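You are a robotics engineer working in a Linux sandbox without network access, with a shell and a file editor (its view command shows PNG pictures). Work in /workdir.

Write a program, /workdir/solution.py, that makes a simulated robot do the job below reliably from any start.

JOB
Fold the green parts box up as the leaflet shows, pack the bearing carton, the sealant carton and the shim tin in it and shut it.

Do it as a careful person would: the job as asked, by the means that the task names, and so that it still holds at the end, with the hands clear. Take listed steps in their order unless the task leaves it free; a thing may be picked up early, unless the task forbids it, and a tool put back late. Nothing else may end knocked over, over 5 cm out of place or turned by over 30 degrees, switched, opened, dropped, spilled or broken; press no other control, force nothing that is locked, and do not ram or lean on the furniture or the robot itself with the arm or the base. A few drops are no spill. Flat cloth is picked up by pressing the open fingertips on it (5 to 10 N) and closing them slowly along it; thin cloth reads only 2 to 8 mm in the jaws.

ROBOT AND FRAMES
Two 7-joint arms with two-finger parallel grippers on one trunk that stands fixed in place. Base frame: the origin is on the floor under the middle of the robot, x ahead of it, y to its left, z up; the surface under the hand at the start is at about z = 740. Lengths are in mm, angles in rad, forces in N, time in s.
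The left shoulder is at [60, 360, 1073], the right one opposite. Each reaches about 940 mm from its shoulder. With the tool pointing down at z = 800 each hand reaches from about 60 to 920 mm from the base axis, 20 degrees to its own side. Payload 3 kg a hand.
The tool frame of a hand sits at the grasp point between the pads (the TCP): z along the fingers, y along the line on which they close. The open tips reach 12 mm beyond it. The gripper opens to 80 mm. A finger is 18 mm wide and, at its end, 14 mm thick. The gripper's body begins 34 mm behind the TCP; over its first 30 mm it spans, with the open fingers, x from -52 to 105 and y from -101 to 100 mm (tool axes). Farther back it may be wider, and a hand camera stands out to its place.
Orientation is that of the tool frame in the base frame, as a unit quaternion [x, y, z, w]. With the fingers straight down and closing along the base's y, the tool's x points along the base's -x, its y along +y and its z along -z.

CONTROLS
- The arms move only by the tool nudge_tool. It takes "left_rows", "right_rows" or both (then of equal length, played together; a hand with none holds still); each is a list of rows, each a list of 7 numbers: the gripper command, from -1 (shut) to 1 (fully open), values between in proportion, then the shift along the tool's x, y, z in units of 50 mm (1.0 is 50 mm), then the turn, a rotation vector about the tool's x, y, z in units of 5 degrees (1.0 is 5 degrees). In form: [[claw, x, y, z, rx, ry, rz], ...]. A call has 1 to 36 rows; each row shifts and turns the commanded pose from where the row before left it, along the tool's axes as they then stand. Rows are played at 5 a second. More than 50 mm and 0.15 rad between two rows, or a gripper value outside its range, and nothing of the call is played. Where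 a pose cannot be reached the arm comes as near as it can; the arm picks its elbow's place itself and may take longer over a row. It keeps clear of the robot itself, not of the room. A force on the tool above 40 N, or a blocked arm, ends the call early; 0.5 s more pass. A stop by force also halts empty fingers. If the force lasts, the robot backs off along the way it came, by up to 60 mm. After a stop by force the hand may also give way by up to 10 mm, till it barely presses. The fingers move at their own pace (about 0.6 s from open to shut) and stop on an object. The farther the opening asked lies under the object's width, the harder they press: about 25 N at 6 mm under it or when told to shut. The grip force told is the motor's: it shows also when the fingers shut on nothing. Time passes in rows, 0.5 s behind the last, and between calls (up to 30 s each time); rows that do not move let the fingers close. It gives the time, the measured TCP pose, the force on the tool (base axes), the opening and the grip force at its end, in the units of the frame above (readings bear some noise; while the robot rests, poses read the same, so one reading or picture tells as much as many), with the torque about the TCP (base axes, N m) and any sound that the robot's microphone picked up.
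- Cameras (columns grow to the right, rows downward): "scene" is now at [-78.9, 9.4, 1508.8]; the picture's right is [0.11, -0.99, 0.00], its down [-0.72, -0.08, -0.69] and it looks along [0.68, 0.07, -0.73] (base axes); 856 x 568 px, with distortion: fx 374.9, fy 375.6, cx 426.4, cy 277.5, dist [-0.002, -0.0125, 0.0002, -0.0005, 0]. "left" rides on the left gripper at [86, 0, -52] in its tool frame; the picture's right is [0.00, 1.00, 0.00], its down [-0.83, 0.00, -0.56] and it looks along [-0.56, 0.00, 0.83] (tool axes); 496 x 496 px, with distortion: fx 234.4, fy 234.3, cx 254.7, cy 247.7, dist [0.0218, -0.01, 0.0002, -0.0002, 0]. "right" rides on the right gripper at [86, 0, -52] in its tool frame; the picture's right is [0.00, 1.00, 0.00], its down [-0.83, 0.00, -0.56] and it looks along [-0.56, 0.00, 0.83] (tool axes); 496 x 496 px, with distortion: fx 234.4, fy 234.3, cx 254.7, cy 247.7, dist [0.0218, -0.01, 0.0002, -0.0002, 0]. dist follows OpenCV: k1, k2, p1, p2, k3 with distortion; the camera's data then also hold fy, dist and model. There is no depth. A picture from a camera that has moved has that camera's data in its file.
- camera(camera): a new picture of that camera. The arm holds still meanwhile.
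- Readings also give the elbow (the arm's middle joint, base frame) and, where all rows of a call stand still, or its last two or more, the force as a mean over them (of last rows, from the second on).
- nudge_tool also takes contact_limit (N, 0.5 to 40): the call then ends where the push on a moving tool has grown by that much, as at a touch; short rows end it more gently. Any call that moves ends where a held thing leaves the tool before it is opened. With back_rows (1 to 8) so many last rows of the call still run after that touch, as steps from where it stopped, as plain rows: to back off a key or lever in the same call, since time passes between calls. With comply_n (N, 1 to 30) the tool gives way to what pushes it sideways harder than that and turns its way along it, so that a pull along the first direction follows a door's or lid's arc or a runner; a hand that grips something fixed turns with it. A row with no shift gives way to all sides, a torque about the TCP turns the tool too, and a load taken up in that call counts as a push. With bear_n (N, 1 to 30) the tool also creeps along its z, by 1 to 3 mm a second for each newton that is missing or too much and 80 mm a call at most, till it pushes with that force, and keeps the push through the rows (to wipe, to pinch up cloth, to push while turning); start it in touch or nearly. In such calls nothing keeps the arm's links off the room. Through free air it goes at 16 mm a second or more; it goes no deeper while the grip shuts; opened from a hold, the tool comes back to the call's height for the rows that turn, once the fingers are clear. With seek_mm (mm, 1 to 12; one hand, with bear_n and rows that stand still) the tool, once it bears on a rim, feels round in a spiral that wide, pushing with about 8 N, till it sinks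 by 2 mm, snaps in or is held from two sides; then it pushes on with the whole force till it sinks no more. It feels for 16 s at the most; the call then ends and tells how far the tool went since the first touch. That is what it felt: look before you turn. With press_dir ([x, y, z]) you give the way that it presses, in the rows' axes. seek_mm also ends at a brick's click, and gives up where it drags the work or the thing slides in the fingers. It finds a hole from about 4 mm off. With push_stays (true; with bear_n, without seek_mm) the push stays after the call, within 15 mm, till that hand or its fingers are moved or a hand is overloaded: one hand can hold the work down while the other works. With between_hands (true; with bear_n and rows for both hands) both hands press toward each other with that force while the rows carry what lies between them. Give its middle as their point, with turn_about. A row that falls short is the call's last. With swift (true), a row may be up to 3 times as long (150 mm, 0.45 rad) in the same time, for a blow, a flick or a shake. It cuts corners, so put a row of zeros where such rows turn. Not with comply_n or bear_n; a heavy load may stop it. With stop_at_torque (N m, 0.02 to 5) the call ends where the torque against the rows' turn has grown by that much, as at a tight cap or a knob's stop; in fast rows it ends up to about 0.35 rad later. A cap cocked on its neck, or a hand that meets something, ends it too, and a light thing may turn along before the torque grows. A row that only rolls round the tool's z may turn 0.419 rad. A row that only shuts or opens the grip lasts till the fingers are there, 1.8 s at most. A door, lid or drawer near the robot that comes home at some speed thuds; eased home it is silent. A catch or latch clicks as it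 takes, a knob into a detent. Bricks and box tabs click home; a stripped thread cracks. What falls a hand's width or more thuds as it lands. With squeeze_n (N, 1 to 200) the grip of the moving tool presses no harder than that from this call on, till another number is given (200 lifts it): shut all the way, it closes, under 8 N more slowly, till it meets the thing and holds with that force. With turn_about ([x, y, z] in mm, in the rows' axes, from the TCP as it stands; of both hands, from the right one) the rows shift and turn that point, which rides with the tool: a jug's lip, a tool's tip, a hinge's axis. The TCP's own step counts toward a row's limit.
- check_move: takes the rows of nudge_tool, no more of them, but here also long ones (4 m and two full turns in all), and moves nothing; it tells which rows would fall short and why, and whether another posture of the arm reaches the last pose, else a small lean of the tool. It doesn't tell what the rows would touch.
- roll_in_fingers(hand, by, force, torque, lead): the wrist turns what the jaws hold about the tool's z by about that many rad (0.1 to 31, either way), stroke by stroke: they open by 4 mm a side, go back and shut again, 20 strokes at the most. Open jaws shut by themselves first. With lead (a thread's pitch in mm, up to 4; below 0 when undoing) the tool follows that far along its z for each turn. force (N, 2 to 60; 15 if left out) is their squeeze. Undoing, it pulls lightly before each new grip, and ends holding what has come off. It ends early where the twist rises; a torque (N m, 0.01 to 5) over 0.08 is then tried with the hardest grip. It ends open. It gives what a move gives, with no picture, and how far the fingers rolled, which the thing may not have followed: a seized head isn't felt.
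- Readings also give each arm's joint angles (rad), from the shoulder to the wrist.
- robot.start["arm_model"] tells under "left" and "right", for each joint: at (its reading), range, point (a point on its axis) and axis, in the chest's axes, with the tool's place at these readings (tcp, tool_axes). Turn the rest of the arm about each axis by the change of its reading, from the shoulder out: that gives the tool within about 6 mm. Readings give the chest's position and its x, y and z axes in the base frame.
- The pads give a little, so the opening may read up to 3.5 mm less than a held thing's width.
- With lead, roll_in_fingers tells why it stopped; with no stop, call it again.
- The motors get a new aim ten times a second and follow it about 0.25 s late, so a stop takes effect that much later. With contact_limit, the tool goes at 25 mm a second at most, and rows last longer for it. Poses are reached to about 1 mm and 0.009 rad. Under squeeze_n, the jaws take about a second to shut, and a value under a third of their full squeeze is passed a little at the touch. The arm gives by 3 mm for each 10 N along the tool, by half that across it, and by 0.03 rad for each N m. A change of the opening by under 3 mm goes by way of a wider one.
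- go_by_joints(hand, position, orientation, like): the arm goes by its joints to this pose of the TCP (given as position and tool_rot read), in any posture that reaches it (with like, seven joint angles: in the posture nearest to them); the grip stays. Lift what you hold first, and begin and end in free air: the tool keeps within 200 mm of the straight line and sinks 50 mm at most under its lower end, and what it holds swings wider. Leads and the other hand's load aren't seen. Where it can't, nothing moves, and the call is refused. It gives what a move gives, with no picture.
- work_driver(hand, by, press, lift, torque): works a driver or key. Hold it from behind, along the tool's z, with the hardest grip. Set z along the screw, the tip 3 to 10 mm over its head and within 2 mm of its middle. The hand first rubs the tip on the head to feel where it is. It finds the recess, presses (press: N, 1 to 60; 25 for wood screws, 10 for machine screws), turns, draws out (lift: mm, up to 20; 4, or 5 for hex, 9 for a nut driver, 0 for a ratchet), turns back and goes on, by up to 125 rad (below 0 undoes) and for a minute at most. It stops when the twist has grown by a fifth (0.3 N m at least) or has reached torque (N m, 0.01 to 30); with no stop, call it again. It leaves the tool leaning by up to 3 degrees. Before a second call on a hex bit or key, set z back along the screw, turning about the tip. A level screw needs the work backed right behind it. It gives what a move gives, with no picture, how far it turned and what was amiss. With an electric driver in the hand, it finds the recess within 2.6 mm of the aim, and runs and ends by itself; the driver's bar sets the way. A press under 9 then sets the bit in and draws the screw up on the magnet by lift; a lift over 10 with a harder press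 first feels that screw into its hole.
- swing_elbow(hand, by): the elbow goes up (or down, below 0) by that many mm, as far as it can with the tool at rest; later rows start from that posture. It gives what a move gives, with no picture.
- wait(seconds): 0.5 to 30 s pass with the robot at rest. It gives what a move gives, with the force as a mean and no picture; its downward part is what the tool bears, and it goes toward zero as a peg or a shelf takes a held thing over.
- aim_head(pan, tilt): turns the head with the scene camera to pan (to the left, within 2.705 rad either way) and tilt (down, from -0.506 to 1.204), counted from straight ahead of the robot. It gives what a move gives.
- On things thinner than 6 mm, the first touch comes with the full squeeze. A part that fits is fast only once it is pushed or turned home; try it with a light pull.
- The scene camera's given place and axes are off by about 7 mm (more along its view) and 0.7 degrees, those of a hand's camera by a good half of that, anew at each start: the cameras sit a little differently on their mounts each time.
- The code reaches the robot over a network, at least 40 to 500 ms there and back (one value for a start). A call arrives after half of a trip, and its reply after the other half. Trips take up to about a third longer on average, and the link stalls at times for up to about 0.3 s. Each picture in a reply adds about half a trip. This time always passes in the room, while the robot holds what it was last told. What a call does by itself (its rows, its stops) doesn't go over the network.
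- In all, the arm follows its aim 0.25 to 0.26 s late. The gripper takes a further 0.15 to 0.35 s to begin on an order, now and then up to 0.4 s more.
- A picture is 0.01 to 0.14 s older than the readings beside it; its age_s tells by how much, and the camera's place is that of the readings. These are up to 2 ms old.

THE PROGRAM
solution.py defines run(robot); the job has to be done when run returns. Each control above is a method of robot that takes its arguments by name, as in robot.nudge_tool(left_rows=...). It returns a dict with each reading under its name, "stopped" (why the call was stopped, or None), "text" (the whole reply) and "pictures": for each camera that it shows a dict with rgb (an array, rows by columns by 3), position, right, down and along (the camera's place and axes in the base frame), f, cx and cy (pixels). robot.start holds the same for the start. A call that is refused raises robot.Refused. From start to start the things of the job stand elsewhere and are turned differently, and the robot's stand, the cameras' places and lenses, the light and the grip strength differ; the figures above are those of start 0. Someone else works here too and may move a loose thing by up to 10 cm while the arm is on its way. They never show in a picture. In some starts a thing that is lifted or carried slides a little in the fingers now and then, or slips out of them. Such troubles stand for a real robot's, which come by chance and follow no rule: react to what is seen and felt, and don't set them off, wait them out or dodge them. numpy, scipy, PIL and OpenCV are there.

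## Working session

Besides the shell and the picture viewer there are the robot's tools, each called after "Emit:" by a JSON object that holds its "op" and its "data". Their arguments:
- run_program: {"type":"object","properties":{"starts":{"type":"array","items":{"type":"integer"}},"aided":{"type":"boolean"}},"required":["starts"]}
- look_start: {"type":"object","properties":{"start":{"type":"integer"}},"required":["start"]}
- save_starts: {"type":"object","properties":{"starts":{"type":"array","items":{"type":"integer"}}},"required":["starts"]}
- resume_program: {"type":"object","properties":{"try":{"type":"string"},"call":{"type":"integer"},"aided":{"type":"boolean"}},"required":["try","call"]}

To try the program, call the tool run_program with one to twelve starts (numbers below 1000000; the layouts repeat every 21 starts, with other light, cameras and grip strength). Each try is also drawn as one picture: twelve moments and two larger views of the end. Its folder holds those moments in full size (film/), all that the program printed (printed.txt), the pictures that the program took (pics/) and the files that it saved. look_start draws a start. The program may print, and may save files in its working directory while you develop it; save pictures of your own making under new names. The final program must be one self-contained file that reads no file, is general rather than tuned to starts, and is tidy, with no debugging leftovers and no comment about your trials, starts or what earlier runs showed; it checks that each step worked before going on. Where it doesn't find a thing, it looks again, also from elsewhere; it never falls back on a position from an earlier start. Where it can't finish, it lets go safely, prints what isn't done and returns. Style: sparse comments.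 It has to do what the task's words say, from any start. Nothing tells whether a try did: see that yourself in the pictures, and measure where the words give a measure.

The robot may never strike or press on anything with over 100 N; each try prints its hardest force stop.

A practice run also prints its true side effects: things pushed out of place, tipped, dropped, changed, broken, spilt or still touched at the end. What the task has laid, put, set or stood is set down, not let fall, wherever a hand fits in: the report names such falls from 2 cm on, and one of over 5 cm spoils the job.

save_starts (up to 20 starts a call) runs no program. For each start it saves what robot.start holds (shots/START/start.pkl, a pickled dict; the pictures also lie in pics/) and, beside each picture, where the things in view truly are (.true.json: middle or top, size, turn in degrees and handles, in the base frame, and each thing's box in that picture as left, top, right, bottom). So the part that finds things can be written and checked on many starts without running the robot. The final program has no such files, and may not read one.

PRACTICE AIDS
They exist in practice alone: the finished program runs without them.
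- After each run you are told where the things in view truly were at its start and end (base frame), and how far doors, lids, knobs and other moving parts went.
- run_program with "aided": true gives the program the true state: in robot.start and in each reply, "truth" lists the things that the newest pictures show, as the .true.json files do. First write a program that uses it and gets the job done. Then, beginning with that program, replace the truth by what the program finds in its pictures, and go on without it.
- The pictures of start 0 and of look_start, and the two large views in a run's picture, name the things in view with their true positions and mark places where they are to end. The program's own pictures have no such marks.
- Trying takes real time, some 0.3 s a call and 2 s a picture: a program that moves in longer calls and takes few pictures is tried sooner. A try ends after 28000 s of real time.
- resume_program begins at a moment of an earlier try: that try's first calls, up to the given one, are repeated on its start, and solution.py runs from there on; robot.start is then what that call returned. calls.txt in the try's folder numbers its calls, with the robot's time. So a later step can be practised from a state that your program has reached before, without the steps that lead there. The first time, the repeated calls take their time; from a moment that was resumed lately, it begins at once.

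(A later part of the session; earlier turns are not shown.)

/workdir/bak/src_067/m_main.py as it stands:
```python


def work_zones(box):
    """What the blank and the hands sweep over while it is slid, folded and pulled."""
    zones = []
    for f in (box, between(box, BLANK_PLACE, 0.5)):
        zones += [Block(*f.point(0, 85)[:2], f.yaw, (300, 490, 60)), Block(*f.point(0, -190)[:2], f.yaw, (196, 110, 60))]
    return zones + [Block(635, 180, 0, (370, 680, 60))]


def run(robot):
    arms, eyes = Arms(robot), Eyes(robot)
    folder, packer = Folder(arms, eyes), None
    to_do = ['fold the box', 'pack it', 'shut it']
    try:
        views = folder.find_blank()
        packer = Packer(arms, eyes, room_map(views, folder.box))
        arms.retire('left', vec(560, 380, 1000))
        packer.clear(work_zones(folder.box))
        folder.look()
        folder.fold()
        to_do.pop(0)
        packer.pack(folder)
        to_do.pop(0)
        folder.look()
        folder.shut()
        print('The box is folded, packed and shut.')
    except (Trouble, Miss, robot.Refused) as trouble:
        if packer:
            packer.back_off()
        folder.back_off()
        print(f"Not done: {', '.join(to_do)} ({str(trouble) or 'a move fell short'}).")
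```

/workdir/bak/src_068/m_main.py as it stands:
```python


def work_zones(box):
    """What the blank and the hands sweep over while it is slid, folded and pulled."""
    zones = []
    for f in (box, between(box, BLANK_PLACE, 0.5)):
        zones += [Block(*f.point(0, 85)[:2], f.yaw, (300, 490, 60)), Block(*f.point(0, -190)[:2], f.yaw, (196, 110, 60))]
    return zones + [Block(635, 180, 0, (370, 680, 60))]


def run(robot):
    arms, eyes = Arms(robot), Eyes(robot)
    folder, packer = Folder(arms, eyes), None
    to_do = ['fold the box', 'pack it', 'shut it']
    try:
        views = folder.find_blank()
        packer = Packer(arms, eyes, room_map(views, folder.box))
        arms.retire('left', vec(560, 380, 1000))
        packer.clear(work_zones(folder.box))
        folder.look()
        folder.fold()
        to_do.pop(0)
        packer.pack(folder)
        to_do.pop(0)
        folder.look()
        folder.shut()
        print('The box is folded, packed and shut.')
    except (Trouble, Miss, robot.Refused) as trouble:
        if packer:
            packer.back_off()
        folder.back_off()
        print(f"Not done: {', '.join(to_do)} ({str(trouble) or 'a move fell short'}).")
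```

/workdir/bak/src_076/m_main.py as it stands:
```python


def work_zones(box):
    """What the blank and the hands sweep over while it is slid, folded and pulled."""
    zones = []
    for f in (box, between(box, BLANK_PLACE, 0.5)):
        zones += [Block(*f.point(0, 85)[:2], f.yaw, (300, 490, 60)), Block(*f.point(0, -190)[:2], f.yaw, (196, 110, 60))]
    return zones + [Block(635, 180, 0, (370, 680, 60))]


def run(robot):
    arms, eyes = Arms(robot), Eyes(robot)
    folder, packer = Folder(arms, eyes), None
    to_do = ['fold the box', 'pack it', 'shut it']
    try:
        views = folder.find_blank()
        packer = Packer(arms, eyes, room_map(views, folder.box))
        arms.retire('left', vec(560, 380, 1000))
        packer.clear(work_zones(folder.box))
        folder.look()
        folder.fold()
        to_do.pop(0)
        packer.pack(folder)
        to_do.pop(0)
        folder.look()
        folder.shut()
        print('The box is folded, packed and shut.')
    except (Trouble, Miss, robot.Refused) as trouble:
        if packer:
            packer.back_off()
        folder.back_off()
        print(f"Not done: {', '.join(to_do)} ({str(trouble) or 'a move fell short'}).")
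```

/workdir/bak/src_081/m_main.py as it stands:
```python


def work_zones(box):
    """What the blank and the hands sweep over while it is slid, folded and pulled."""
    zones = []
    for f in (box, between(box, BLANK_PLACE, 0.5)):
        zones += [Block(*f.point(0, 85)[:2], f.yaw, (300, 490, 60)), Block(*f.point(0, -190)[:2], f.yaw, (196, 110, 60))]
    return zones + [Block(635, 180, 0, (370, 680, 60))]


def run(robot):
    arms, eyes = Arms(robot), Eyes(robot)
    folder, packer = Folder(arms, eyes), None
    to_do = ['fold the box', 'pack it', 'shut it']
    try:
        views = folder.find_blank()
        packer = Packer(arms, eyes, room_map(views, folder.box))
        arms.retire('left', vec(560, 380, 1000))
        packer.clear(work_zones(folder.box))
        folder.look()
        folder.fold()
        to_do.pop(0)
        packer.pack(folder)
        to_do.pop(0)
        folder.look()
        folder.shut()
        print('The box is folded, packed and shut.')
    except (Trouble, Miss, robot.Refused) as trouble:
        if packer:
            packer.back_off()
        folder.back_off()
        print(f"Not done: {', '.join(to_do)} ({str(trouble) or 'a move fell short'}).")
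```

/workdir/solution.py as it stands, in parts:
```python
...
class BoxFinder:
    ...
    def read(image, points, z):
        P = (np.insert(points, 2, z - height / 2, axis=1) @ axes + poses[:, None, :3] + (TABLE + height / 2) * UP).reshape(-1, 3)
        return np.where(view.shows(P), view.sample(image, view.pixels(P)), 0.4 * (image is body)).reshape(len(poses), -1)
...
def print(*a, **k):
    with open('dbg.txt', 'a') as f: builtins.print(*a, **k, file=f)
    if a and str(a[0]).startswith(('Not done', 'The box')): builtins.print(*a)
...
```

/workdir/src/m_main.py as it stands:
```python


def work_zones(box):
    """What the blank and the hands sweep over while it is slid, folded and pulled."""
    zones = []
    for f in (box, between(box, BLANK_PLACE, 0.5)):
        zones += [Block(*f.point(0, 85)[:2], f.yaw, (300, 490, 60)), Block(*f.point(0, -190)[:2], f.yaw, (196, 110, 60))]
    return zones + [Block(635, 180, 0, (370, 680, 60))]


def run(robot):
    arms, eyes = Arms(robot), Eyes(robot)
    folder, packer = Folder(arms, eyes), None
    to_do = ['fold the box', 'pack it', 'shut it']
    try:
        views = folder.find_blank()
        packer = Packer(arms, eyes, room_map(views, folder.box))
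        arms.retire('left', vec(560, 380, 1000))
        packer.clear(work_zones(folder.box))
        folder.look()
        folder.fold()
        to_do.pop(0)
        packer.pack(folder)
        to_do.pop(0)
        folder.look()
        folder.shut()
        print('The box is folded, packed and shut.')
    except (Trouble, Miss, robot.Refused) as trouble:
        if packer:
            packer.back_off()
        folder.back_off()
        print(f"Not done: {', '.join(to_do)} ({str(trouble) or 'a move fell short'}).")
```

Emit:
{"op": "run_program", "data": {"starts": [80,91], "aided": true}}

```text
start 80: the program ran to its end; ended at 1081 s after 449 calls; force stops 0; side effects: none; picture: runs/082_start80/film.png
truly, at the start (base frame, mm): green parts box middle [721.0, 313.0, 741.0], turned 0.0 degrees; bearing carton middle [710.0, -45.0, 749.0], turned -135.0 degrees; green parts box inside top [721.0, 314.0, 743.0], turned 0.0 degrees; sealant carton middle [862.0, -66.0, 750.0], turned 38.0 degrees; shim tin middle [759.0, 72.0, 749.0], turned -58.0 degrees; green parts box left side middle [603.0, 313.0, 741.0], turned to 0.0 degrees (shut 90.0, open 0.0); green parts box left back ear middle [603.0, 435.0, 741.0], turned to 0.0 degrees (shut 90.0, open 0.0); green parts box left front ear middle [602.0, 190.0, 741.0], turned to -0.0 degrees (shut 90.0, open 0.0); green parts box back wall middle [721.0, 436.0, 741.0], turned to -0.0 degrees (shut 90.0, open 0.0); green parts box left lid wing middle [614.0, 558.0, 741.0], turned to 0.0 degrees (shut 90.0, open 0.0); green parts box front wall middle [720.0, 189.0, 741.0], turned to -0.0 degrees (shut 90.0, open 0.0); selector rail middle [576.0, -425.0, 759.0], turned -90.0 degrees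; selector rail middle [620.0, -425.0, 759.0], turned -90.0 degrees; green parts box wall top middle [720.0, 159.0, 741.0], turned to -0.0 degrees (shut 90.0, open 0.0); green parts box lid middle [721.0, 554.0, 741.0], turned to 0.0 degrees (shut 90.0, open 0.0); selector rail middle [664.0, -425.0, 759.0], turned -90.0 degrees
truly, at the end (base frame, mm): green parts box wall top middle [655.0, -128.0, 795.0], turned to 84.8 degrees (shut 90.0, open 0.0); green parts box left lid wing middle [565.0, -33.0, 774.0], turned to 87.9 degrees (shut 90.0, open 0.0); green parts box left side middle [561.0, -36.0, 768.0], turned to 89.3 degrees (shut 90.0, open 0.0); green parts box left back ear middle [588.0, 58.0, 768.0], turned to 89.6 degrees (shut 90.0, open 0.0); green parts box lid flap middle [655.0, -120.0, 772.0], turned to 87.4 degrees (shut 90.0, open 0.0); green parts box inner wall middle [655.0, -124.0, 769.0], turned to 94.4 degrees (shut 90.0, open 0.0); green parts box front wall middle [655.0, -131.0, 768.0], turned to 89.5 degrees (shut 90.0, open 0.0); green parts box lid middle [653.0, -27.0, 794.0], turned to 92.4 degrees (shut 90.0, open 0.0); green parts box back wall middle [651.0, 63.0, 768.0], turned to 87.6 degrees (shut 90.0, open 0.0); green parts box right side middle [745.0, -32.0, 768.0], turned to 89.3 degrees (shut 90.0, open 0.0); selector rail middle [576.0, -425.0, 759.0], turned -90.0 degrees; selector rail middle [620.0, -425.0, 759.0], turned -90.0 degrees; selector rail middle [664.0, -425.0, 759.0], turned -90.0 degrees
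truly, parts that move: green parts box left side turns from 90 (shut) to 0 (open) degrees: 0 at the start, 0 to 147.1 on the way, 89.3 at the end; green parts box left back ear turns from 90 (shut) to 0 (open) degrees: 0 at the start, -28.8 to 141.8 on the way, 89.6 at the end; green parts box left front ear turns from 90 (shut) to 0 (open) degrees: -0 at the start, -28.8 to 144.2 on the way, 89.9 at the end; green parts box back wall turns from 90 (shut) to 0 (open) degrees: -0 at the start, -1.3 to 90.5 on the way, 87.6 at the end; green parts box left lid wing turns from 90 (shut) to 0 (open) degrees: 0 at the start, 0 to 148.8 on the way, 87.9 at the end; green parts box front wall turns from 90 (shut) to 0 (open) degrees: -0 at the start, -0 to 91.1 on the way, 89.5 at the end; green parts box wall top turns from 90 (shut) to 0 (open) degrees: -0 at the start, -0.6 to 89.4 on the way, 84.8 at the end; green parts box lid turns from 90 (shut) to 0 (open) degrees: 0 at the start, -0.3 to 92.4 on the way, 92.4 at the end
slid right seal [938.3 -37.5] 40 -> ([884.0, -57.0, 750.0], 40.0)
The box is folded, packed and shut.

start 91: the program ran to its end; ended at 1296 s after 585 calls; force stops 1, the hardest at 40 N; side effects: none; picture: runs/082_start91/film.png
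truly, at the start (base frame, mm): green parts box middle [677.0, 252.0, 741.0], turned -18.0 degrees; bearing carton middle [627.0, 6.0, 749.0], turned -129.0 degrees; green parts box inside top [677.0, 253.0, 743.0], turned -18.0 degrees; sealant carton middle [759.0, -120.0, 750.0], turned 41.0 degrees; shim tin middle [715.0, 4.0, 749.0], turned 60.0 degrees; green parts box left back ear middle [603.0, 405.0, 741.0], turned to 0.0 degrees (shut 90.0, open 0.0); green parts box left side middle [564.0, 289.0, 741.0], turned to 0.0 degrees (shut 90.0, open 0.0); green parts box back wall middle [715.0, 369.0, 741.0], turned to -0.0 degrees (shut 90.0, open 0.0); green parts box left lid wing middle [651.0, 518.0, 741.0], turned to 0.0 degrees (shut 90.0, open 0.0); selector rail middle [620.0, -475.0, 759.0], turned -90.0 degrees; selector rail middle [664.0, -475.0, 759.0], turned -90.0 degrees; green parts box left front ear middle [526.0, 173.0, 741.0], turned to -0.0 degrees (shut 90.0, open 0.0); selector rail middle [576.0, -475.0, 759.0], turned -90.0 degrees; green parts box lid middle [753.0, 481.0, 741.0], turned to 0.0 degrees (shut 90.0, open 0.0); green parts box front wall middle [638.0, 135.0, 741.0], turned to -0.0 degrees (shut 90.0, open 0.0); green parts box wall top middle [628.0, 106.0, 741.0], turned to -0.0 degrees (shut 90.0, open 0.0)
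truly, at the end (base frame, mm): green parts box wall top middle [636.0, -125.0, 795.0], turned to 85.4 degrees (shut 90.0, open 0.0); green parts box left lid wing middle [553.0, -24.0, 772.0], turned to 88.0 degrees (shut 90.0, open 0.0); green parts box left side middle [548.0, -28.0, 768.0], turned to 89.4 degrees (shut 90.0, open 0.0); green parts box left back ear middle [582.0, 65.0, 768.0], turned to 89.5 degrees (shut 90.0, open 0.0); green parts box inner wall middle [637.0, -121.0, 769.0], turned to 93.8 degrees (shut 90.0, open 0.0); green parts box lid flap middle [637.0, -116.0, 769.0], turned to 86.5 degrees (shut 90.0, open 0.0); green parts box front wall middle [636.0, -128.0, 768.0], turned to 89.5 degrees (shut 90.0, open 0.0); green parts box lid middle [640.0, -24.0, 793.0], turned to 93.3 degrees (shut 90.0, open 0.0); green parts box back wall middle [644.0, 66.0, 768.0], turned to 87.7 degrees (shut 90.0, open 0.0); green parts box right side middle [732.0, -35.0, 768.0], turned to 89.4 degrees (shut 90.0, open 0.0); selector rail middle [576.0, -475.0, 759.0], turned -90.0 degrees; selector rail middle [620.0, -475.0, 759.0], turned -90.0 degrees
truly, parts that move: green parts box left back ear turns from 90 (shut) to 0 (open) degrees: 0 at the start, -27.9 to 143.1 on the way, 89.5 at the end; green parts box left side turns from 90 (shut) to 0 (open) degrees: 0 at the start, 0 to 146.9 on the way, 89.4 at the end; green parts box back wall turns from 90 (shut) to 0 (open) degrees: -0 at the start, -1.6 to 90.5 on the way, 87.7 at the end; green parts box left lid wing turns from 90 (shut) to 0 (open) degrees: 0 at the start, 0 to 148.8 on the way, 88 at the end; green parts box left front ear turns from 90 (shut) to 0 (open) degrees: -0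 at the start, -27.9 to 140.9 on the way, 89.6 at the end; green parts box lid turns from 90 (shut) to 0 (open) degrees: 0 at the start, -0.6 to 93.3 on the way, 93.3 at the end; green parts box front wall turns from 90 (shut) to 0 (open) degrees: -0 at the start, -0 to 91.8 on the way, 89.5 at the end; green parts box wall top turns from 90 (shut) to 0 (open) degrees: -0 at the start, -0.4 to 89.6 on the way, 85.4 at the end
The box is folded, packed and shut.
```

```bash
cd /workdir && mkdir -p bak/src_082 && cp -r src/* bak/src_082/ && cp solution.py bak/solution_harness_082.py && cp bak/solution_final_081.py solution.py && wc solution.py && python3 -c "import ast;ast.parse(open('solution.py').read());print('ok')" && diff -r bak/src_081 src | head -200
```

```text
 1498  9801 76749 solution.py
ok
diff -r bak/src_081/d_pack.py src/d_pack.py
57a58
>     CORNER = vec(590, -296)
223c224
<                 if rim[:, 0].min() < 590 or rim[:, 1].min() < -296 or any(z.gap(rim) < 8 for z in avoided) or any(t.gap(rim) < room for t in others):
---
>                 if (rim[:, :2] < self.CORNER).any() or any(z.gap(rim) < 8 for z in avoided) or any(t.gap(rim) < room for t in others):
252,253c253,261
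<     def far_touch(self, hand, name):
<         """The pose that lays the shut fingertips on the near part of the thing's top, or None."""
---
>     def set_aside(self, hand, name, zones):
>         grasp = self.take(hand, name)
>         if grasp:
>             p, R = (self.stand(hand, name, grasp, zones) or [grasp])[-1]
>             path = self.arms.flight(hand, p + 14 * UP, R, 0, grasp[0][2] - TABLE - TIP + 30)
>             self.bring(hand, name, [path[:1], path[1:-1], path[-1:]])
> 
>     def top_touch(self, hand, name):
>         """The pose that lays the shut fingertips on the thing's top, near its edge if it is far off; or None."""
255,257c263,267
<         spots = [thing.point(*q[:2] * (1 - 14 / thing.size[:2]), thing.size[2]) for q in thing.local(thing.rim())]
<         spot = min(spots, key=lambda q: np.linalg.norm(q[:2] - SHOULDER[hand]))
<         x, y, _ = inward(hand, spot)
---
>         length, width, height = thing.size
>         spots = [thing.point(*q[:2] * (1 - 14 / thing.size[:2]), height) for q in thing.local(thing.rim())]
>         edge = min(spots, key=lambda q: np.linalg.norm(q[:2] - SHOULDER[hand]))
>         x, y, _ = inward(hand, edge)
>         poses = [(thing.point(share * (length - width), 0, height + TIP), attitude(0), 16) for share in (0, 0.3, -0.3)]
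260c270,271
<             p = spot - R.apply([-9, 0, TIP])
---
>             poses.append((edge - R.apply([-9, 0, TIP]), R, spare))
>         for p, R, spare in poses:
264,266c275,286
<     def draw_near(self, hand, name):
<         """Drag a thing that lies too far off to be taken, by the fingertips pressed on its top."""
<         arms, (p, R) = self.arms, self.far_touch(hand, name)
---
>     def next_slide(self, pending):
>         """(hand, name) for a thing that neither hand can take, as it lies too far off or too near to something."""
>         stuck = {n: t for n, t in self.things.items() if not any(self.grasp(h, n, t) for h in HANDS)}
>         slides = [(np.linalg.norm(t.rim()[:, :2] - SHOULDER[h], axis=1).min(), h, n)
>                   for h, (n, t) in product(HANDS, stuck.items()) if not t.floor and self.top_touch(h, n)]
>         if not slides:
>             raise Trouble(f'the {max(pending(), key=lambda n: n in stuck)} lies where it cannot be moved')
>         return min(slides)[1:]
> 
>     def slide(self, hand, name):
>         """Slide the thing nearer or into more room, by the fingertips pressed on its top."""
>         arms, (p, R) = self.arms, self.top_touch(hand, name)
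268c288
<         pose = self.sight(self.eyes.views(hand)[0], name, 0.6) and self.far_touch(hand, name)
---
>         pose = self.sight(self.eyes.views(hand)[0], name, 0.6) and self.top_touch(hand, name)
272,273c292,298
<         ways = [turn(UP, angle).apply(inward(hand, p)) for angle in (0, 25, -25, 45, -45)]
<         way = max(ways, key=lambda way: min(25, *(t.gap(rim + 60 * way) for t in self.others(name))))
---
> 
>         def gain(way):
>             end = (rim + 60 * way)[:, :2]
>             room = sum(min(60, *(t.gap(rim + d * way) for t in self.others(name))) for d in (15, 60))
>             return room - 3 * max(*(self.CORNER - end.min(axis=0)), 0) - 3 * max(np.linalg.norm(end.mean(axis=0) - SHOULDER[hand]), 760)
>         way = max((vec(cosd(a), sind(a), 0) for a in range(0, 360, 10)), key=gain)
>         arms.grip(hand, 0)
280,295d304
<     def set_aside(self, hand, name, zones):
<         grasp = self.take(hand, name)
<         if grasp:
<             p, R = (self.stand(hand, name, grasp, zones) or [grasp])[-1]
<             path = self.arms.flight(hand, p + 14 * UP, R, 0, grasp[0][2] - TABLE - TIP + 30)
<             self.bring(hand, name, [path[:1], path[1:-1], path[-1:]])
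< 
<     def next_drag(self, pending):
<         """(hand, name) for a far thing that neither hand can take."""
<         stuck = {n: t for n, t in self.things.items() if not any(self.grasp(h, n, t) for h in HANDS)}
<         drags = [(np.linalg.norm(t.rim()[:, :2] - SHOULDER[h], axis=1).min(), h, n)
<                  for h, (n, t) in product(HANDS, stuck.items()) if t.origin[0] > 780 and self.far_touch(h, n)]
<         if not drags:
<             raise Trouble(f'the {max(pending(), key=lambda n: n in stuck)} lies where it cannot be moved')
<         return min(drags)[1:]
< 
298c307
<         hand, name = move or self.next_drag(pending)
---
>         hand, name = move or self.next_slide(pending)
304c313
<             self.draw_near(hand, name)
---
>             self.slide(hand, name)
```

```bash
cd /workdir && cat build.sh && ls runs | tail -20 && wc runs/082_start91/dbg.txt && grep -n -i -E "stop|slide|slip|again|fail" runs/082_start91/dbg.txt | head -60
```

```text
cd /workdir; cat src/a_core.py src/b_see.py src/c_fold.py src/d_pack.py src/m_main.py $([ "$1" = final ] || echo src/z_dbg.py) > solution.py; python3 -m py_compile solution.py
078_start83
078_start87
079_start83
080_start8
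080_start81
080_start87
081_start78
081_start89
081_start90
081_start91
081_start92
081_start93
081_start94
081_start95
081_start96
081_start97
081_start98
081_start99
082_start80
082_start91
  89  935 5741 runs/082_start91/dbg.txt
18:  ! t377 stopped in row 2 (right hand): the force on the tool passed its limit at 40 N (the readings are from after the stop); the commanded pose is now the me
```

```bash
cd /workdir && cat runs/082_start91/dbg.txt | cut -c1-200; ps aux --sort=-%cpu | head -5
```

```text
  gains scene [1.03, 1.09, 1.12]
  gains left [1.15, 1.16, 1.19]
  gains right [1.13, 1.14, 1.16]
t11 L1 q0.97 [675.6 252.  -18.2] err [-1.4 -0.  -0.2] 
  mounts [1.44, -6.04, -3.5, 0.53, 0.06, 0.15] [0.92, -1.29, 2.1, 0.24, -0.05, 0.19]
t39 take bear right [576.8  -6.1 760.5] lean [-0. -0.] 51.4
  brought True [ 624.  -240.   774.5]
t63 take shim right [715.3   4.5 760.5] lean [-0. -0.] 52.0
  brought True [ 792.  -240.   774.5]
t88 take seal right [ 758.5 -119.9  760.5] lean [-0. -0.] 31.2
  brought True [ 708.  -228.   774.5]
t109 L2 q0.98 [675.7 251.6 -18.3] err [-1.3 -0.4 -0.3] 
t127 L3 q0.98 [639.4 129.7  -2.5] err [-0.6 -0.3  0.5] 
t188 L4 q0.96 [640.4 128.5   1.1] err [-0.6  0.5  0.1] LS=87/86
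t248 L5 q0.92 [637.5 129.4   3. ] err [-0.5  0.4 -0. ] RS=86/86
t303 L6 q0.94 [636.6 129.5   3.2] err [-0.4  0.5  0.2] LBE=82/82 RBE=83/84
t362 L7 q0.93 [637.6 130.2   3.3] err [-0.4  0.2  0.3] LFE=80/81 RFE=82/82
  ! t377 stopped in row 2 (right hand): the force on the tool passed its limit at 40 N (the readings are from after the stop); the commanded pose is now the me
  MISS [('raise_front', 872), ('prise', 763), ('_bear', 1608), ('bear_along', 778)]
t395 L8 q0.93 [637.6 142.7   3.2] err [-1.4  0.7  0.2] FW=0/0
t440 L9 q0.92 [638.2 141.7   3.2] err [-0.8 -0.3  0.2] FW=38/38
  lean 17 z765.1 w10.8 0  lean 27 z764.7 w9.2 0  lean 32 z764.6 w9.2 0  lean 33 z764.5 w9.2 0  lean 34 z764.3 w9.3 0  lean 37 z764.0 w9.3 0t518 L10 q0.88 [636.4 144.2   3.2] err [-0.6 -0.8  0.2] WT=55
  lean 17 z764.1 w9.2 0  lean 20 z763.5 w9.4 0  ! t566 heard: click, click
  lean 32 z762.5 w10.0 2  lean 18 z762.8 w16.6 2  lean 28 z761.7 w16.6 2  lean 31 z761.8 w16.6 2  lean 34 z761.6 w16.6 2t608 L11 q0.94 [636.4 143.3   3.5] err [-0.6  0.3  0.5] IW=91/90
t631 L12 q0.91 [640.5 -31.9  -2.8] err [-0.5  0.1  0.2] 
t693 L13 q0.87 [654.3 -34.1   0.3] err [-0.7 -0.1  0.3] LLW=88/88
t754 L14 q0.87 [665.6 -31.9   4.1] err [-0.4  0.1  0.1] RLW=89/89
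t774 L15 q0.87 [637.8 -33.4  -2.8] err [-1.2 -0.4  0.2] 
t826 L16 q0.89 [637.1 -34.   -2.9] err [-0.9  0.   0.1] LF=67/65
t873 L17 q0.82 [637.3 -32.6  -2.6] err [-1.7  0.4  0.4] BW=32/27 L=0/6 LF=45/43
t895 take seal right [ 708.4 -226.7  760.5] lean [-0. -0.] 31.0
t907 L18 q0.82 [637.4 -32.3  -2.6] err [-1.6  0.7  0.4] BW=32/27 L=0/6
  unseen sealant carton 0.72 [676.0, -179.0, 758.0]
  survey bear True [ 627.3 -241.2    0.     1.1] ([626.0, -240.0, 749.0], 179.0, 0)
  survey seal True [ 674.9 -177.     7.    20.6] ([676.0, -179.0, 758.0], 20.0, 40)
  survey shim True [ 779.5 -236.9    0.   -18.8] ([790.0, -240.0, 749.0], 59.0, 0)
t949 take seal right [ 654.5 -184.7  767.5] lean [-0. -0.] 20.4
  brought False [ 806.2 -156.   781.5]
t965 L19 q0.84 [638.6 -29.6  -1.8] err [-0.4  0.4  0.2] BW=32/27 L=0/5
  unseen sealant carton 0.64 [829.0, -155.0, 756.0]
  unseen sealant carton 0.70 [829.0, -155.0, 756.0]
  unseen sealant carton 0.63 [829.0, -155.0, 756.0]
  unseen sealant carton 0.65 [829.0, -155.0, 756.0]
  survey bear True [ 625.5 -239.4    0.    -0.2] ([626.0, -240.0, 749.0], 179.0, 0)
  survey seal True [ 830.  -153.1    0.    -0.1] ([829.0, -155.0, 756.0], 1.0, 90)
  survey shim True [ 791.4 -240.     0.   -10.6] ([790.0, -240.0, 749.0], 59.0, 0)
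t1008 take bear right [ 625.9 -239.   760.5] lean [-0. -0.] 51.5
  brought True [610.6   2.3 777.5]
  unseen sealant carton 0.63 [829.0, -155.0, 756.0]
  unseen sealant carton 0.68 [829.0, -155.0, 756.0]
  unseen sealant carton 0.63 [829.0, -155.0, 756.0]
  unseen sealant carton 0.66 [829.0, -155.0, 756.0]
t1041 take seal right None 80.1
  ! t1046 right hand out of reach, approached as far as the arm can: row 4 (row 4: the arm is stretched; short by 11.0 mm and 0.0 rad)
t1049 L20 q0.83 [638.4 -29.8  -1.9] err [-0.6  0.2  0.1] BW=31/27 L=0/5
  unseen sealant carton 0.63 [829.0, -155.0, 756.0]
  unseen sealant carton 0.69 [829.0, -155.0, 756.0]
  unseen sealant carton 0.62 [829.0, -155.0, 756.0]
  unseen sealant carton 0.65 [829.0, -155.0, 756.0]
  survey bear True [609.1   1.    3.   -2.7] ([610.0, 1.0, 752.0], 179.0, 0)
  survey seal True [ 829.1 -152.9    0.    -0.6] ([829.0, -155.0, 756.0], 1.0, 90)
  survey shim True [ 780.7 -236.9    0.     7.9] ([790.0, -240.0, 749.0], 59.0, 0)
t1091 take shim right [ 790.4 -239.2  760.5] lean [-0. -0.] 52.2
  brought True [608.2 -63.9 777.5]
  unseen sealant carton 0.63 [829.0, -155.0, 756.0]
  unseen sealant carton 0.69 [829.0, -155.0, 756.0]
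  unseen sealant carton 0.63 [829.0, -155.0, 756.0]
  unseen sealant carton 0.62 [829.0, -155.0, 756.0]
t1125 take seal right None 80.2
t1132 L21 q0.82 [638.4 -29.9  -1.9] err [-0.6  0.1  0.1] BW=31/27 L=0/5
  unseen sealant carton 0.63 [829.0, -155.0, 756.0]
  unseen sealant carton 0.69 [829.0, -155.0, 756.0]
  unseen sealant carton 0.63 [829.0, -155.0, 756.0]
  unseen sealant carton 0.65 [829.0, -155.0, 756.0]
  survey bear True [609.2   1.    3.   87.5] ([610.0, 1.0, 752.0], 179.0, 0)
  survey seal True [ 829.9 -152.8    0.    -0.3] ([829.0, -155.0, 756.0], 1.0, 90)
  survey shim True [608.2 -62.3   3.   -4.2] ([609.0, -63.0, 752.0], 87.0, 0)
  unseen sealant carton 0.59 [829.0, -155.0, 756.0]
t1179 take seal right [ 806.6 -154.2  760.5] lean [-0. -0.] 20.7
  brought True [ 708.  -249.8  774.5]
  unseen sealant carton 0.59 [708.0, -226.0, 756.0]
t1209 take seal right [ 708.8 -226.2  760.5] lean [-0. -0.] 20.4
  brought True [678.4 -30.2 777.5]
  unseen sealant carton 0.64 [678.0, -31.0, 759.0]
  unseen sealant carton 0.65 [678.0, -31.0, 759.0]
  off sealant carton [5.5 4.9 0.1]
t1239 L22 q0.82 [638.5 -29.7  -1.9] err [-0.5  0.3  0.1] BW=32/27 L=0/5
t1296 L23 q0.90 [639.4 -32.5  -2.2] err [-0.6 -1.5 -0.2] BW=86/88 L=96/93 LBE=85/90
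The box is folded, packed and shut.
USER       PID %CPU %MEM    VSZ   RSS TTY      STAT START   TIME COMMAND
root         1  0.5  0.3  65764 13356 ?        S<Ll 11:31   1:28 /process_api --firecracker-init --addr 0.0.0.0:2024 --max-ws-buffer-size 32768 --block-local-connections --log-vsock-port 5002 --control-vsock-port 5001 --listen-vsock-port 2024 --tcp-readiness-only --auth-required
root       440  0.5  0.0      0     0 ?        I    11:31   1:28 [kdamond.0]
root      6986  0.0  0.0      0     0 ?        I    16:02   0:00 [kworker/1:2-virtio_vsock]
```

```bash
cd /workdir && sed -n 50,360p src/d_pack.py
```

```text
    cramped = np.linalg.norm(lean) > 23 and np.linalg.norm(p[:2] - SHOULDER[hand]) < 690
    return np.hypot(along, np.linalg.norm(d - along * axis) - 88) < 719 - spare and abs(roll) < 154 and not cramped


class Packer:
    """Finds and moves the three things."""
    BERTHS = {'bearing carton': (-29, 31), 'sealant carton': (40, 1), 'shim tin': (-29, -35)}
    STANDS = {'bearing carton': (624, -240, 0), 'sealant carton': (708, -228, 90), 'shim tin': (792, -240, 0)}
    CORNER = vec(590, -296)
    TIP_HEIGHT = 8

    def __init__(self, arms, eyes, room):
        self.arms, self.eyes, self.room = arms, eyes, room
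        self.things, self.fixed, self.tray, self.held = {}, [], None, None
        self.margin, self.mishap = 3, False

    def in_tray(self, p):
        return self.tray is not None and np.abs(self.tray.local(p)[:2]).max() < 88

    def sight(self, view, name, least=0.72):
        score, x, y, _, yaw = find_thing(view, name)
        floor = 3 * self.in_tray(vec(x, y, TABLE))
        if floor:
            score, x, y, _, yaw = find_thing(view, name, floor)
        if score > least:
            self.things[name] = thing_at(name, x, y, yaw, floor)
        return score > least

    def survey(self, views, name):
        score, x, y, floor, yaw = survey_thing(views, name)
        ground = 3 * self.in_tray(vec(x, y, TABLE))
        if score > 0.6:
            self.things[name] = thing_at(name, x, y, yaw, floor if floor > ground + 6 else ground)
        return score > 0.6

    def perched(self):
        """The things that lean on the tray or lie on another."""
        return [name for name, thing in self.things.items() if thing.floor > 3]

    def find(self):
        """Look for all three things, from one place after another."""
        missing = list(THINGS)
        spots = [(640, -140, 1000), (500, -130, 1000), (750, -140, 1000), (560, -260, 1020)]
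        if self.tray:
            spots.insert(1, self.tray.point(15, -60, 230))
        else:
            spots.insert(3, (700, 20, 1000))
        views = []
        for spot in spots:
            self.arms.retire('right', vec(*spot))
            views += self.eyes.views('right')
            missing = [name for name in missing if not self.sight(views[-1], name)]
            if not (missing or self.mishap) and all(t.gap(self.things[name].rim()) > 2 for name in THINGS for t in self.others(name)):
                return
        missing = [name for name in THINGS if not self.survey(views, name) and name in missing]
        views += self.eyes.views('scene')
        for name in missing:
            covered = name in self.things and any(self.things[n].gap(self.things[name].rim()) < 25 for n in self.perched() if n != name)
            if not covered and not self.sight(max(views, key=lambda view: find_thing(view, name)), name, 0.52):
                raise Trouble(f'the {name} was not found')

    def clear_of(self, name, hull):
        cell = np.clip((hull[:, :2] - BENCH[0, 0, :2]) / 4, 0, vec(*self.room.shape) - 1).astype(int)
        return self.room[cell[:, 0], cell[:, 1]].min() > 16 and all(t.gap(hull) > self.margin for t in self.others(name))

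    def others(self, name):
        return [t for n, t in self.things.items() if n != name] + self.fixed

    def grasp(self, hand, name, thing, upright=False):
        """The best grasp (position, orientation, opening), or None. Far things are taken with the hand leant back."""
        length, width, _ = thing.size
        step = 15 if name == 'shim tin' else 90 if length == width else 180
        slack = 6 if name == 'shim tin' else length / 2 - 14
        home = inward(hand, thing.origin)[:2]
        stances = [(0, 0, 0)] if upright else list(product((0, 10, 20, 28, 35, 40, 45, 48), (0, 5, 9), (0, slack / 2, slack)))
        spares = (24, 12, 8) if thing.floor else (24, 12)
        rises = (0, 4, 8) if thing.floor > 3 else (0, 4) if thing.floor else (0,)
        options = []
        for yaw, twist in product(thing.yaw + np.arange(0, 360, step), (0, -10, 10, -18, 18) if step == 90 and not upright else (0,)):
            yaw += twist
            x, y = vec(cosd(yaw), sind(yaw)), vec(-sind(yaw), cosd(yaw))
            x, y = x * np.sign(x @ home), y * np.sign(y @ home)
            for (lean, side, off), spare, rise in product(stances, spares[:1] if twist else spares, rises):
                cost = lean + 4 * (side + abs(twist)) + off / 3 + (24 - spare) * 2 + 8 * rise + abs(wrap(yaw - YAW_MID[hand])) / 30
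                options.append((cost, yaw, lean * x + side * y, np.append(off * x, thing.floor + rise), width + spare))
        for _, yaw, lean, off, opening in sorted(options, key=lambda o: o[0]):
            R = attitude(yaw, lean)
            p = thing.origin + off + UP * (4 + tip_drop(R, opening) if lean.any() else TIP + self.TIP_HEIGHT)
            if in_reach(hand, p, R):
                hull = p + R.apply(hand_hull(opening))
                if hull[:, 2].min() > TABLE + 3.5 and self.clear_of(name, hull):
                    return p, R, opening

    def holds(self, hand, name):
        return THINGS[name][0][1] - 13 < self.arms.opening(hand) < THINGS[name][0][1] + 4

    def take(self, hand, name, upright=False):
        """Take the thing after a close look at it; the hand's pose, or None if it has moved or slipped."""
        arms, self.mishap = self.arms, True
        for attempt in range(2):
            thought = self.things[name]
            grasp = self.grasp(hand, name, thought, upright)
            if not grasp:
                return None
            arms.fly({hand: (grasp[0] + 65 * UP, grasp[1], 80)})
            if name in self.perched():
                break
            if not self.sight(self.eyes.views(hand)[0], name, 0.6):
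                # Glare may hide the colours, so it is looked at from farther back as well.
                arms.shift(hand, 70 * UP + 60 * inward(hand, grasp[0]), free=True)
                if not self.sight(self.eyes.views(hand)[0], name, 0.6):
                    return None
            if np.linalg.norm(self.things[name].origin - thought.origin) < 15:
                break
        else:
            return None
        grasp = self.grasp(hand, name, self.things[name], upright)
        if not grasp:
            return None
        p, R, opening = grasp
        arms.fly({hand: (p + (65 if self.things[name].floor else 24) * UP, R, opening)}, 70)
        if not arms.go(hand, p, step=4, contact_limit=6):
            # A thing that leans on the tray stops the palm early, but may lie between the pads all the same.
            self.margin = min(self.margin + 2, 7)
            arms.shift(hand, 1.5 * UP)
        if arms.aim[hand][0][2] < p[2] + 30:
            arms.grip(hand, 0)
            if self.holds(hand, name):
                self.held, self.margin = (hand, name), 3
                return np.append(p[:2], arms.aim[hand][0][2]), R
            if abs(arms.opening(hand) - THINGS[name][0][2]) < 4:
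                self.lay_flat(hand)
        self.release(hand, max(opening, arms.width[hand]))

    def lay_flat(self, hand):
        """Tip over the thing that stands on its edge between the fingers, toward free room."""
        p, R = self.arms.aim[hand]
        way, room = R.apply([0, 1, 0]), self.tray.origin if self.in_tray(p) else vec(700, -230, TABLE)
        self.arms.grip(hand, 70)
        self.arms.shift(hand, 50 * way * np.sign(way @ (room - p)), step=4, contact_limit=6)

    def release(self, hand, opening):
        self.held = None
        self.arms.grip(hand, opening)
        self.arms.shift(hand, 75 * UP, free=True)

    def bring(self, hand, name, legs):
        """Carry the held thing leg by leg and set it down under the last pose, unless it is lost on the way."""
        arms = self.arms
        for leg in legs:
            for _ in range(2):
                if arms.play({hand: leg}, step=20, free=True, carrying=True) or not self.holds(hand, name):
                    break
            if not self.holds(hand, name):
                return self.release(hand, 70)
        arms.touch(hand, -(18 + self.things[name].floor) * UP, 2.5)
        self.release(hand, THINGS[name][0][1] + 9)
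        self.mishap = name in self.perched()

    def astray(self, name, x, y, yaw):
        """How far this is from the thing's own stand beside the work."""
        x0, y0, yaw0 = self.STANDS[name]
        return np.hypot(x - x0, y - y0) + abs(wrap(yaw - yaw0, 0, 180 if name == 'sealant carton' else 90)) / 2 * (name != 'shim tin')

    def stand(self, hand, name, grasp, zones):
        """Where to put a thing out of the zones, or at least in easy reach: (cost, the thing there, the hand's pose) or None."""
        thing, others = self.things[name], self.others(name)
        span = 180 if name == 'sealant carton' else 90
        spins = {0} if name == 'shim tin' else {wrap(-thing.yaw, 0, span), wrap(90 - thing.yaw, 0, span), 0}
        options = sorted((self.astray(name, x, y, thing.yaw + spin), x, y, spin) for x, y, spin in product(range(612, 850, 12), range(-264, 100, 12), spins))
        for avoided, room in ((zones, 30), (zones, 16), (zones[:1], 25)):
            for cost, x, y, spin in options:
                to = thing_at(name, x, y, thing.yaw + spin)
                rim = to.rim()
                if (rim[:, :2] < self.CORNER).any() or any(z.gap(rim) < 8 for z in avoided) or any(t.gap(rim) < room for t in others):
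                    continue
                p, R = to.point(*thing.local(grasp[0])), turn(UP, spin) * grasp[1]
                if in_reach(hand, p, R) and self.clear_of(name, p + R.apply(hand_hull(thing.size[1] + 9))) and self.grasp('right', name, to, True):
                    return cost, to, (p, R)

    def awkward(self, names, zones=()):
        """Those of the things that lie in the zones or where the right hand can't take them upright."""
        return [n for n in names if any(z.gap(self.things[n].rim()) < 0 for z in zones) or not self.grasp('right', n, self.things[n], True)]

    def next_move(self, pending, zones, depth):
        """(hand, name) for the first of so many moves after which nothing is pending, or None."""
        names, moves = pending(), []
        for name in names if len(names) == depth else THINGS if len(names) < depth else ():
            thing = self.things[name]
            for hand in () if self.in_tray(thing.origin) else HANDS[::-1]:
                grasp = self.grasp(hand, name, thing)
                stand = grasp and self.stand(hand, name, grasp, zones)
                in_the_way = any(n == name or thing.gap(self.things[n].rim()) < 25 for n in names)
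                if stand and (in_the_way or stand[0] + 15 < self.astray(name, *thing.origin[:2], thing.yaw)):
                    moves.append((stand[0], name, hand, stand[1]))
                    break
        for _, name, hand, to in sorted(moves):
            thing, self.things[name] = self.things[name], to
            works = not pending() or self.next_move(pending, zones, depth - 1)
            self.things[name] = thing
            if works:
                return hand, name

    def set_aside(self, hand, name, zones):
        grasp = self.take(hand, name)
        if grasp:
            p, R = (self.stand(hand, name, grasp, zones) or [grasp])[-1]
            path = self.arms.flight(hand, p + 14 * UP, R, 0, grasp[0][2] - TABLE - TIP + 30)
            self.bring(hand, name, [path[:1], path[1:-1], path[-1:]])

    def top_touch(self, hand, name):
        """The pose that lays the shut fingertips on the thing's top, near its edge if it is far off; or None."""
        thing = self.things[name]
        length, width, height = thing.size
        spots = [thing.point(*q[:2] * (1 - 14 / thing.size[:2]), height) for q in thing.local(thing.rim())]
        edge = min(spots, key=lambda q: np.linalg.norm(q[:2] - SHOULDER[hand]))
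        x, y, _ = inward(hand, edge)
        poses = [(thing.point(share * (length - width), 0, height + TIP), attitude(0), 16) for share in (0, 0.3, -0.3)]
        for lean, spare in ((20, 16), (30, 11), (40, 6), (48, 2)):
            R = attitude(np.degrees(np.arctan2(y, x)), (lean * x, lean * y))
            poses.append((edge - R.apply([-9, 0, TIP]), R, spare))
        for p, R, spare in poses:
            if in_reach(hand, p, R, spare) and self.clear_of(name, p + R.apply(hand_hull(0))):
                return p, R

    def next_slide(self, pending):
        """(hand, name) for a thing that neither hand can take, as it lies too far off or too near to something."""
        stuck = {n: t for n, t in self.things.items() if not any(self.grasp(h, n, t) for h in HANDS)}
        slides = [(np.linalg.norm(t.rim()[:, :2] - SHOULDER[h], axis=1).min(), h, n)
                  for h, (n, t) in product(HANDS, stuck.items()) if not t.floor and self.top_touch(h, n)]
        if not slides:
            raise Trouble(f'the {max(pending(), key=lambda n: n in stuck)} lies where it cannot be moved')
        return min(slides)[1:]

    def slide(self, hand, name):
        """Slide the thing nearer or into more room, by the fingertips pressed on its top."""
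        arms, (p, R) = self.arms, self.top_touch(hand, name)
        arms.fly({hand: (p + 55 * UP, R, 80)})
        pose = self.sight(self.eyes.views(hand)[0], name, 0.6) and self.top_touch(hand, name)
        if not pose:
            return
        (p, R), rim = pose, self.things[name].rim()

        def gain(way):
            end = (rim + 60 * way)[:, :2]
            room = sum(min(60, *(t.gap(rim + d * way) for t in self.others(name))) for d in (15, 60))
            return room - 3 * max(*(self.CORNER - end.min(axis=0)), 0) - 3 * max(np.linalg.norm(end.mean(axis=0) - SHOULDER[hand]), 760)
        way = max((vec(cosd(a), sind(a), 0) for a in range(0, 360, 10)), key=gain)
        arms.grip(hand, 0)
        arms.fly({hand: (p + 10 * UP, R, 0)}, 70)
        if arms.touch(hand, -16 * UP, 2):
            p = arms.aim[hand][0]
            arms.play({hand: [(p + max(d, 1) * way, R) for d in range(-12, 61, 3)]}, press=-UP, bear_n=6)
        self.release(hand, 0)

    def make_way(self, pending, zones):
        move = next(filter(None, (self.next_move(pending, zones, depth) for depth in range(1, 6))), None)
        hand, name = move or self.next_slide(pending)
        if hand == 'left':
            self.arms.retire('right', vec(520, -330, 1000))
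        if move:
            self.set_aside(hand, name, zones)
        else:
            self.slide(hand, name)
        if hand == 'left':
            self.arms.retire('left', vec(520, 330, 1000))

    def clear(self, zones):
        """Make room for folding; the first zone is the blank itself."""
        for _ in range(12):
            self.find()
            if not (self.perched() or self.awkward(THINGS, zones)):
                return
            try:
                self.make_way(self.perched if self.perched() else lambda: self.awkward(THINGS, zones), zones)
            except Miss:
                self.back_off()
        raise Trouble('no room could be made for folding')

    def back_off(self):
        if self.held:
            hand, name = self.held
            self.arms.touch(hand, (TABLE + TIP + 3 - self.arms.aim[hand][0][2]) * UP, 2.5)
            self.release(hand, THINGS[name][0][1] + 12)

    def packed(self, name):
        return np.abs(self.tray.local(self.things[name].rim())[:, :2]).max() < 92

    def berth(self, name):
        """The hand's pose for setting the thing down in the tray, at its own place or the nearest free one."""
        inside = [t for n, t in self.things.items() if n != name and self.in_tray(t.origin)]
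        places = sorted(product(range(-68, 69, 3), repeat=2), key=lambda q: np.hypot(*(vec(*q) - self.BERTHS[name])))
        for limit, yaw, (u, v) in product((76, 82), (90, 0), places):
            p, R = self.tray.point(u, v, 3 + TIP + self.TIP_HEIGHT), self.tray.tool(yaw)
            rim, fingers = thing_at(name, *p[:2], self.tray.yaw + yaw, 3).rim(), p + R.apply(hand_hull(THINGS[name][0][1] + 9)[:16])
            if np.abs(self.tray.local(rim)[:, :2]).max() < limit and np.abs(self.tray.local(fingers)[:, :2]).max() < 89:
                if all(t.gap(np.concatenate([rim, fingers])) > 2 for t in inside):
                    return p, R
        raise Trouble(f'there is no room left for the {name}')

    def put_in(self, name):
        p, R = self.berth(name)
        grasp = self.take('right', name, True)
        if not grasp:
            return
        (start, Q), (u, v, _), half = grasp, self.tray.local(p), THINGS[name][0][0] / 2
        here, inside = self.tray.local(start), min(v, half - 70)

        def at(v, height):
            return self.tray.point(u, v, here[2] + height), R
        # The thing is carried high only to pass the front wall.
```

```bash
cd /workdir && sh build.sh final && wc solution.py && grep -n -E "truth|dbg|open\(|imwrite|pickle" solution.py; python3 -m pyflakes solution.py 2>/dev/null | head; cp solution.py bak/solution_final_083.py
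```

```text
 1507  9869 77242 solution.py
```

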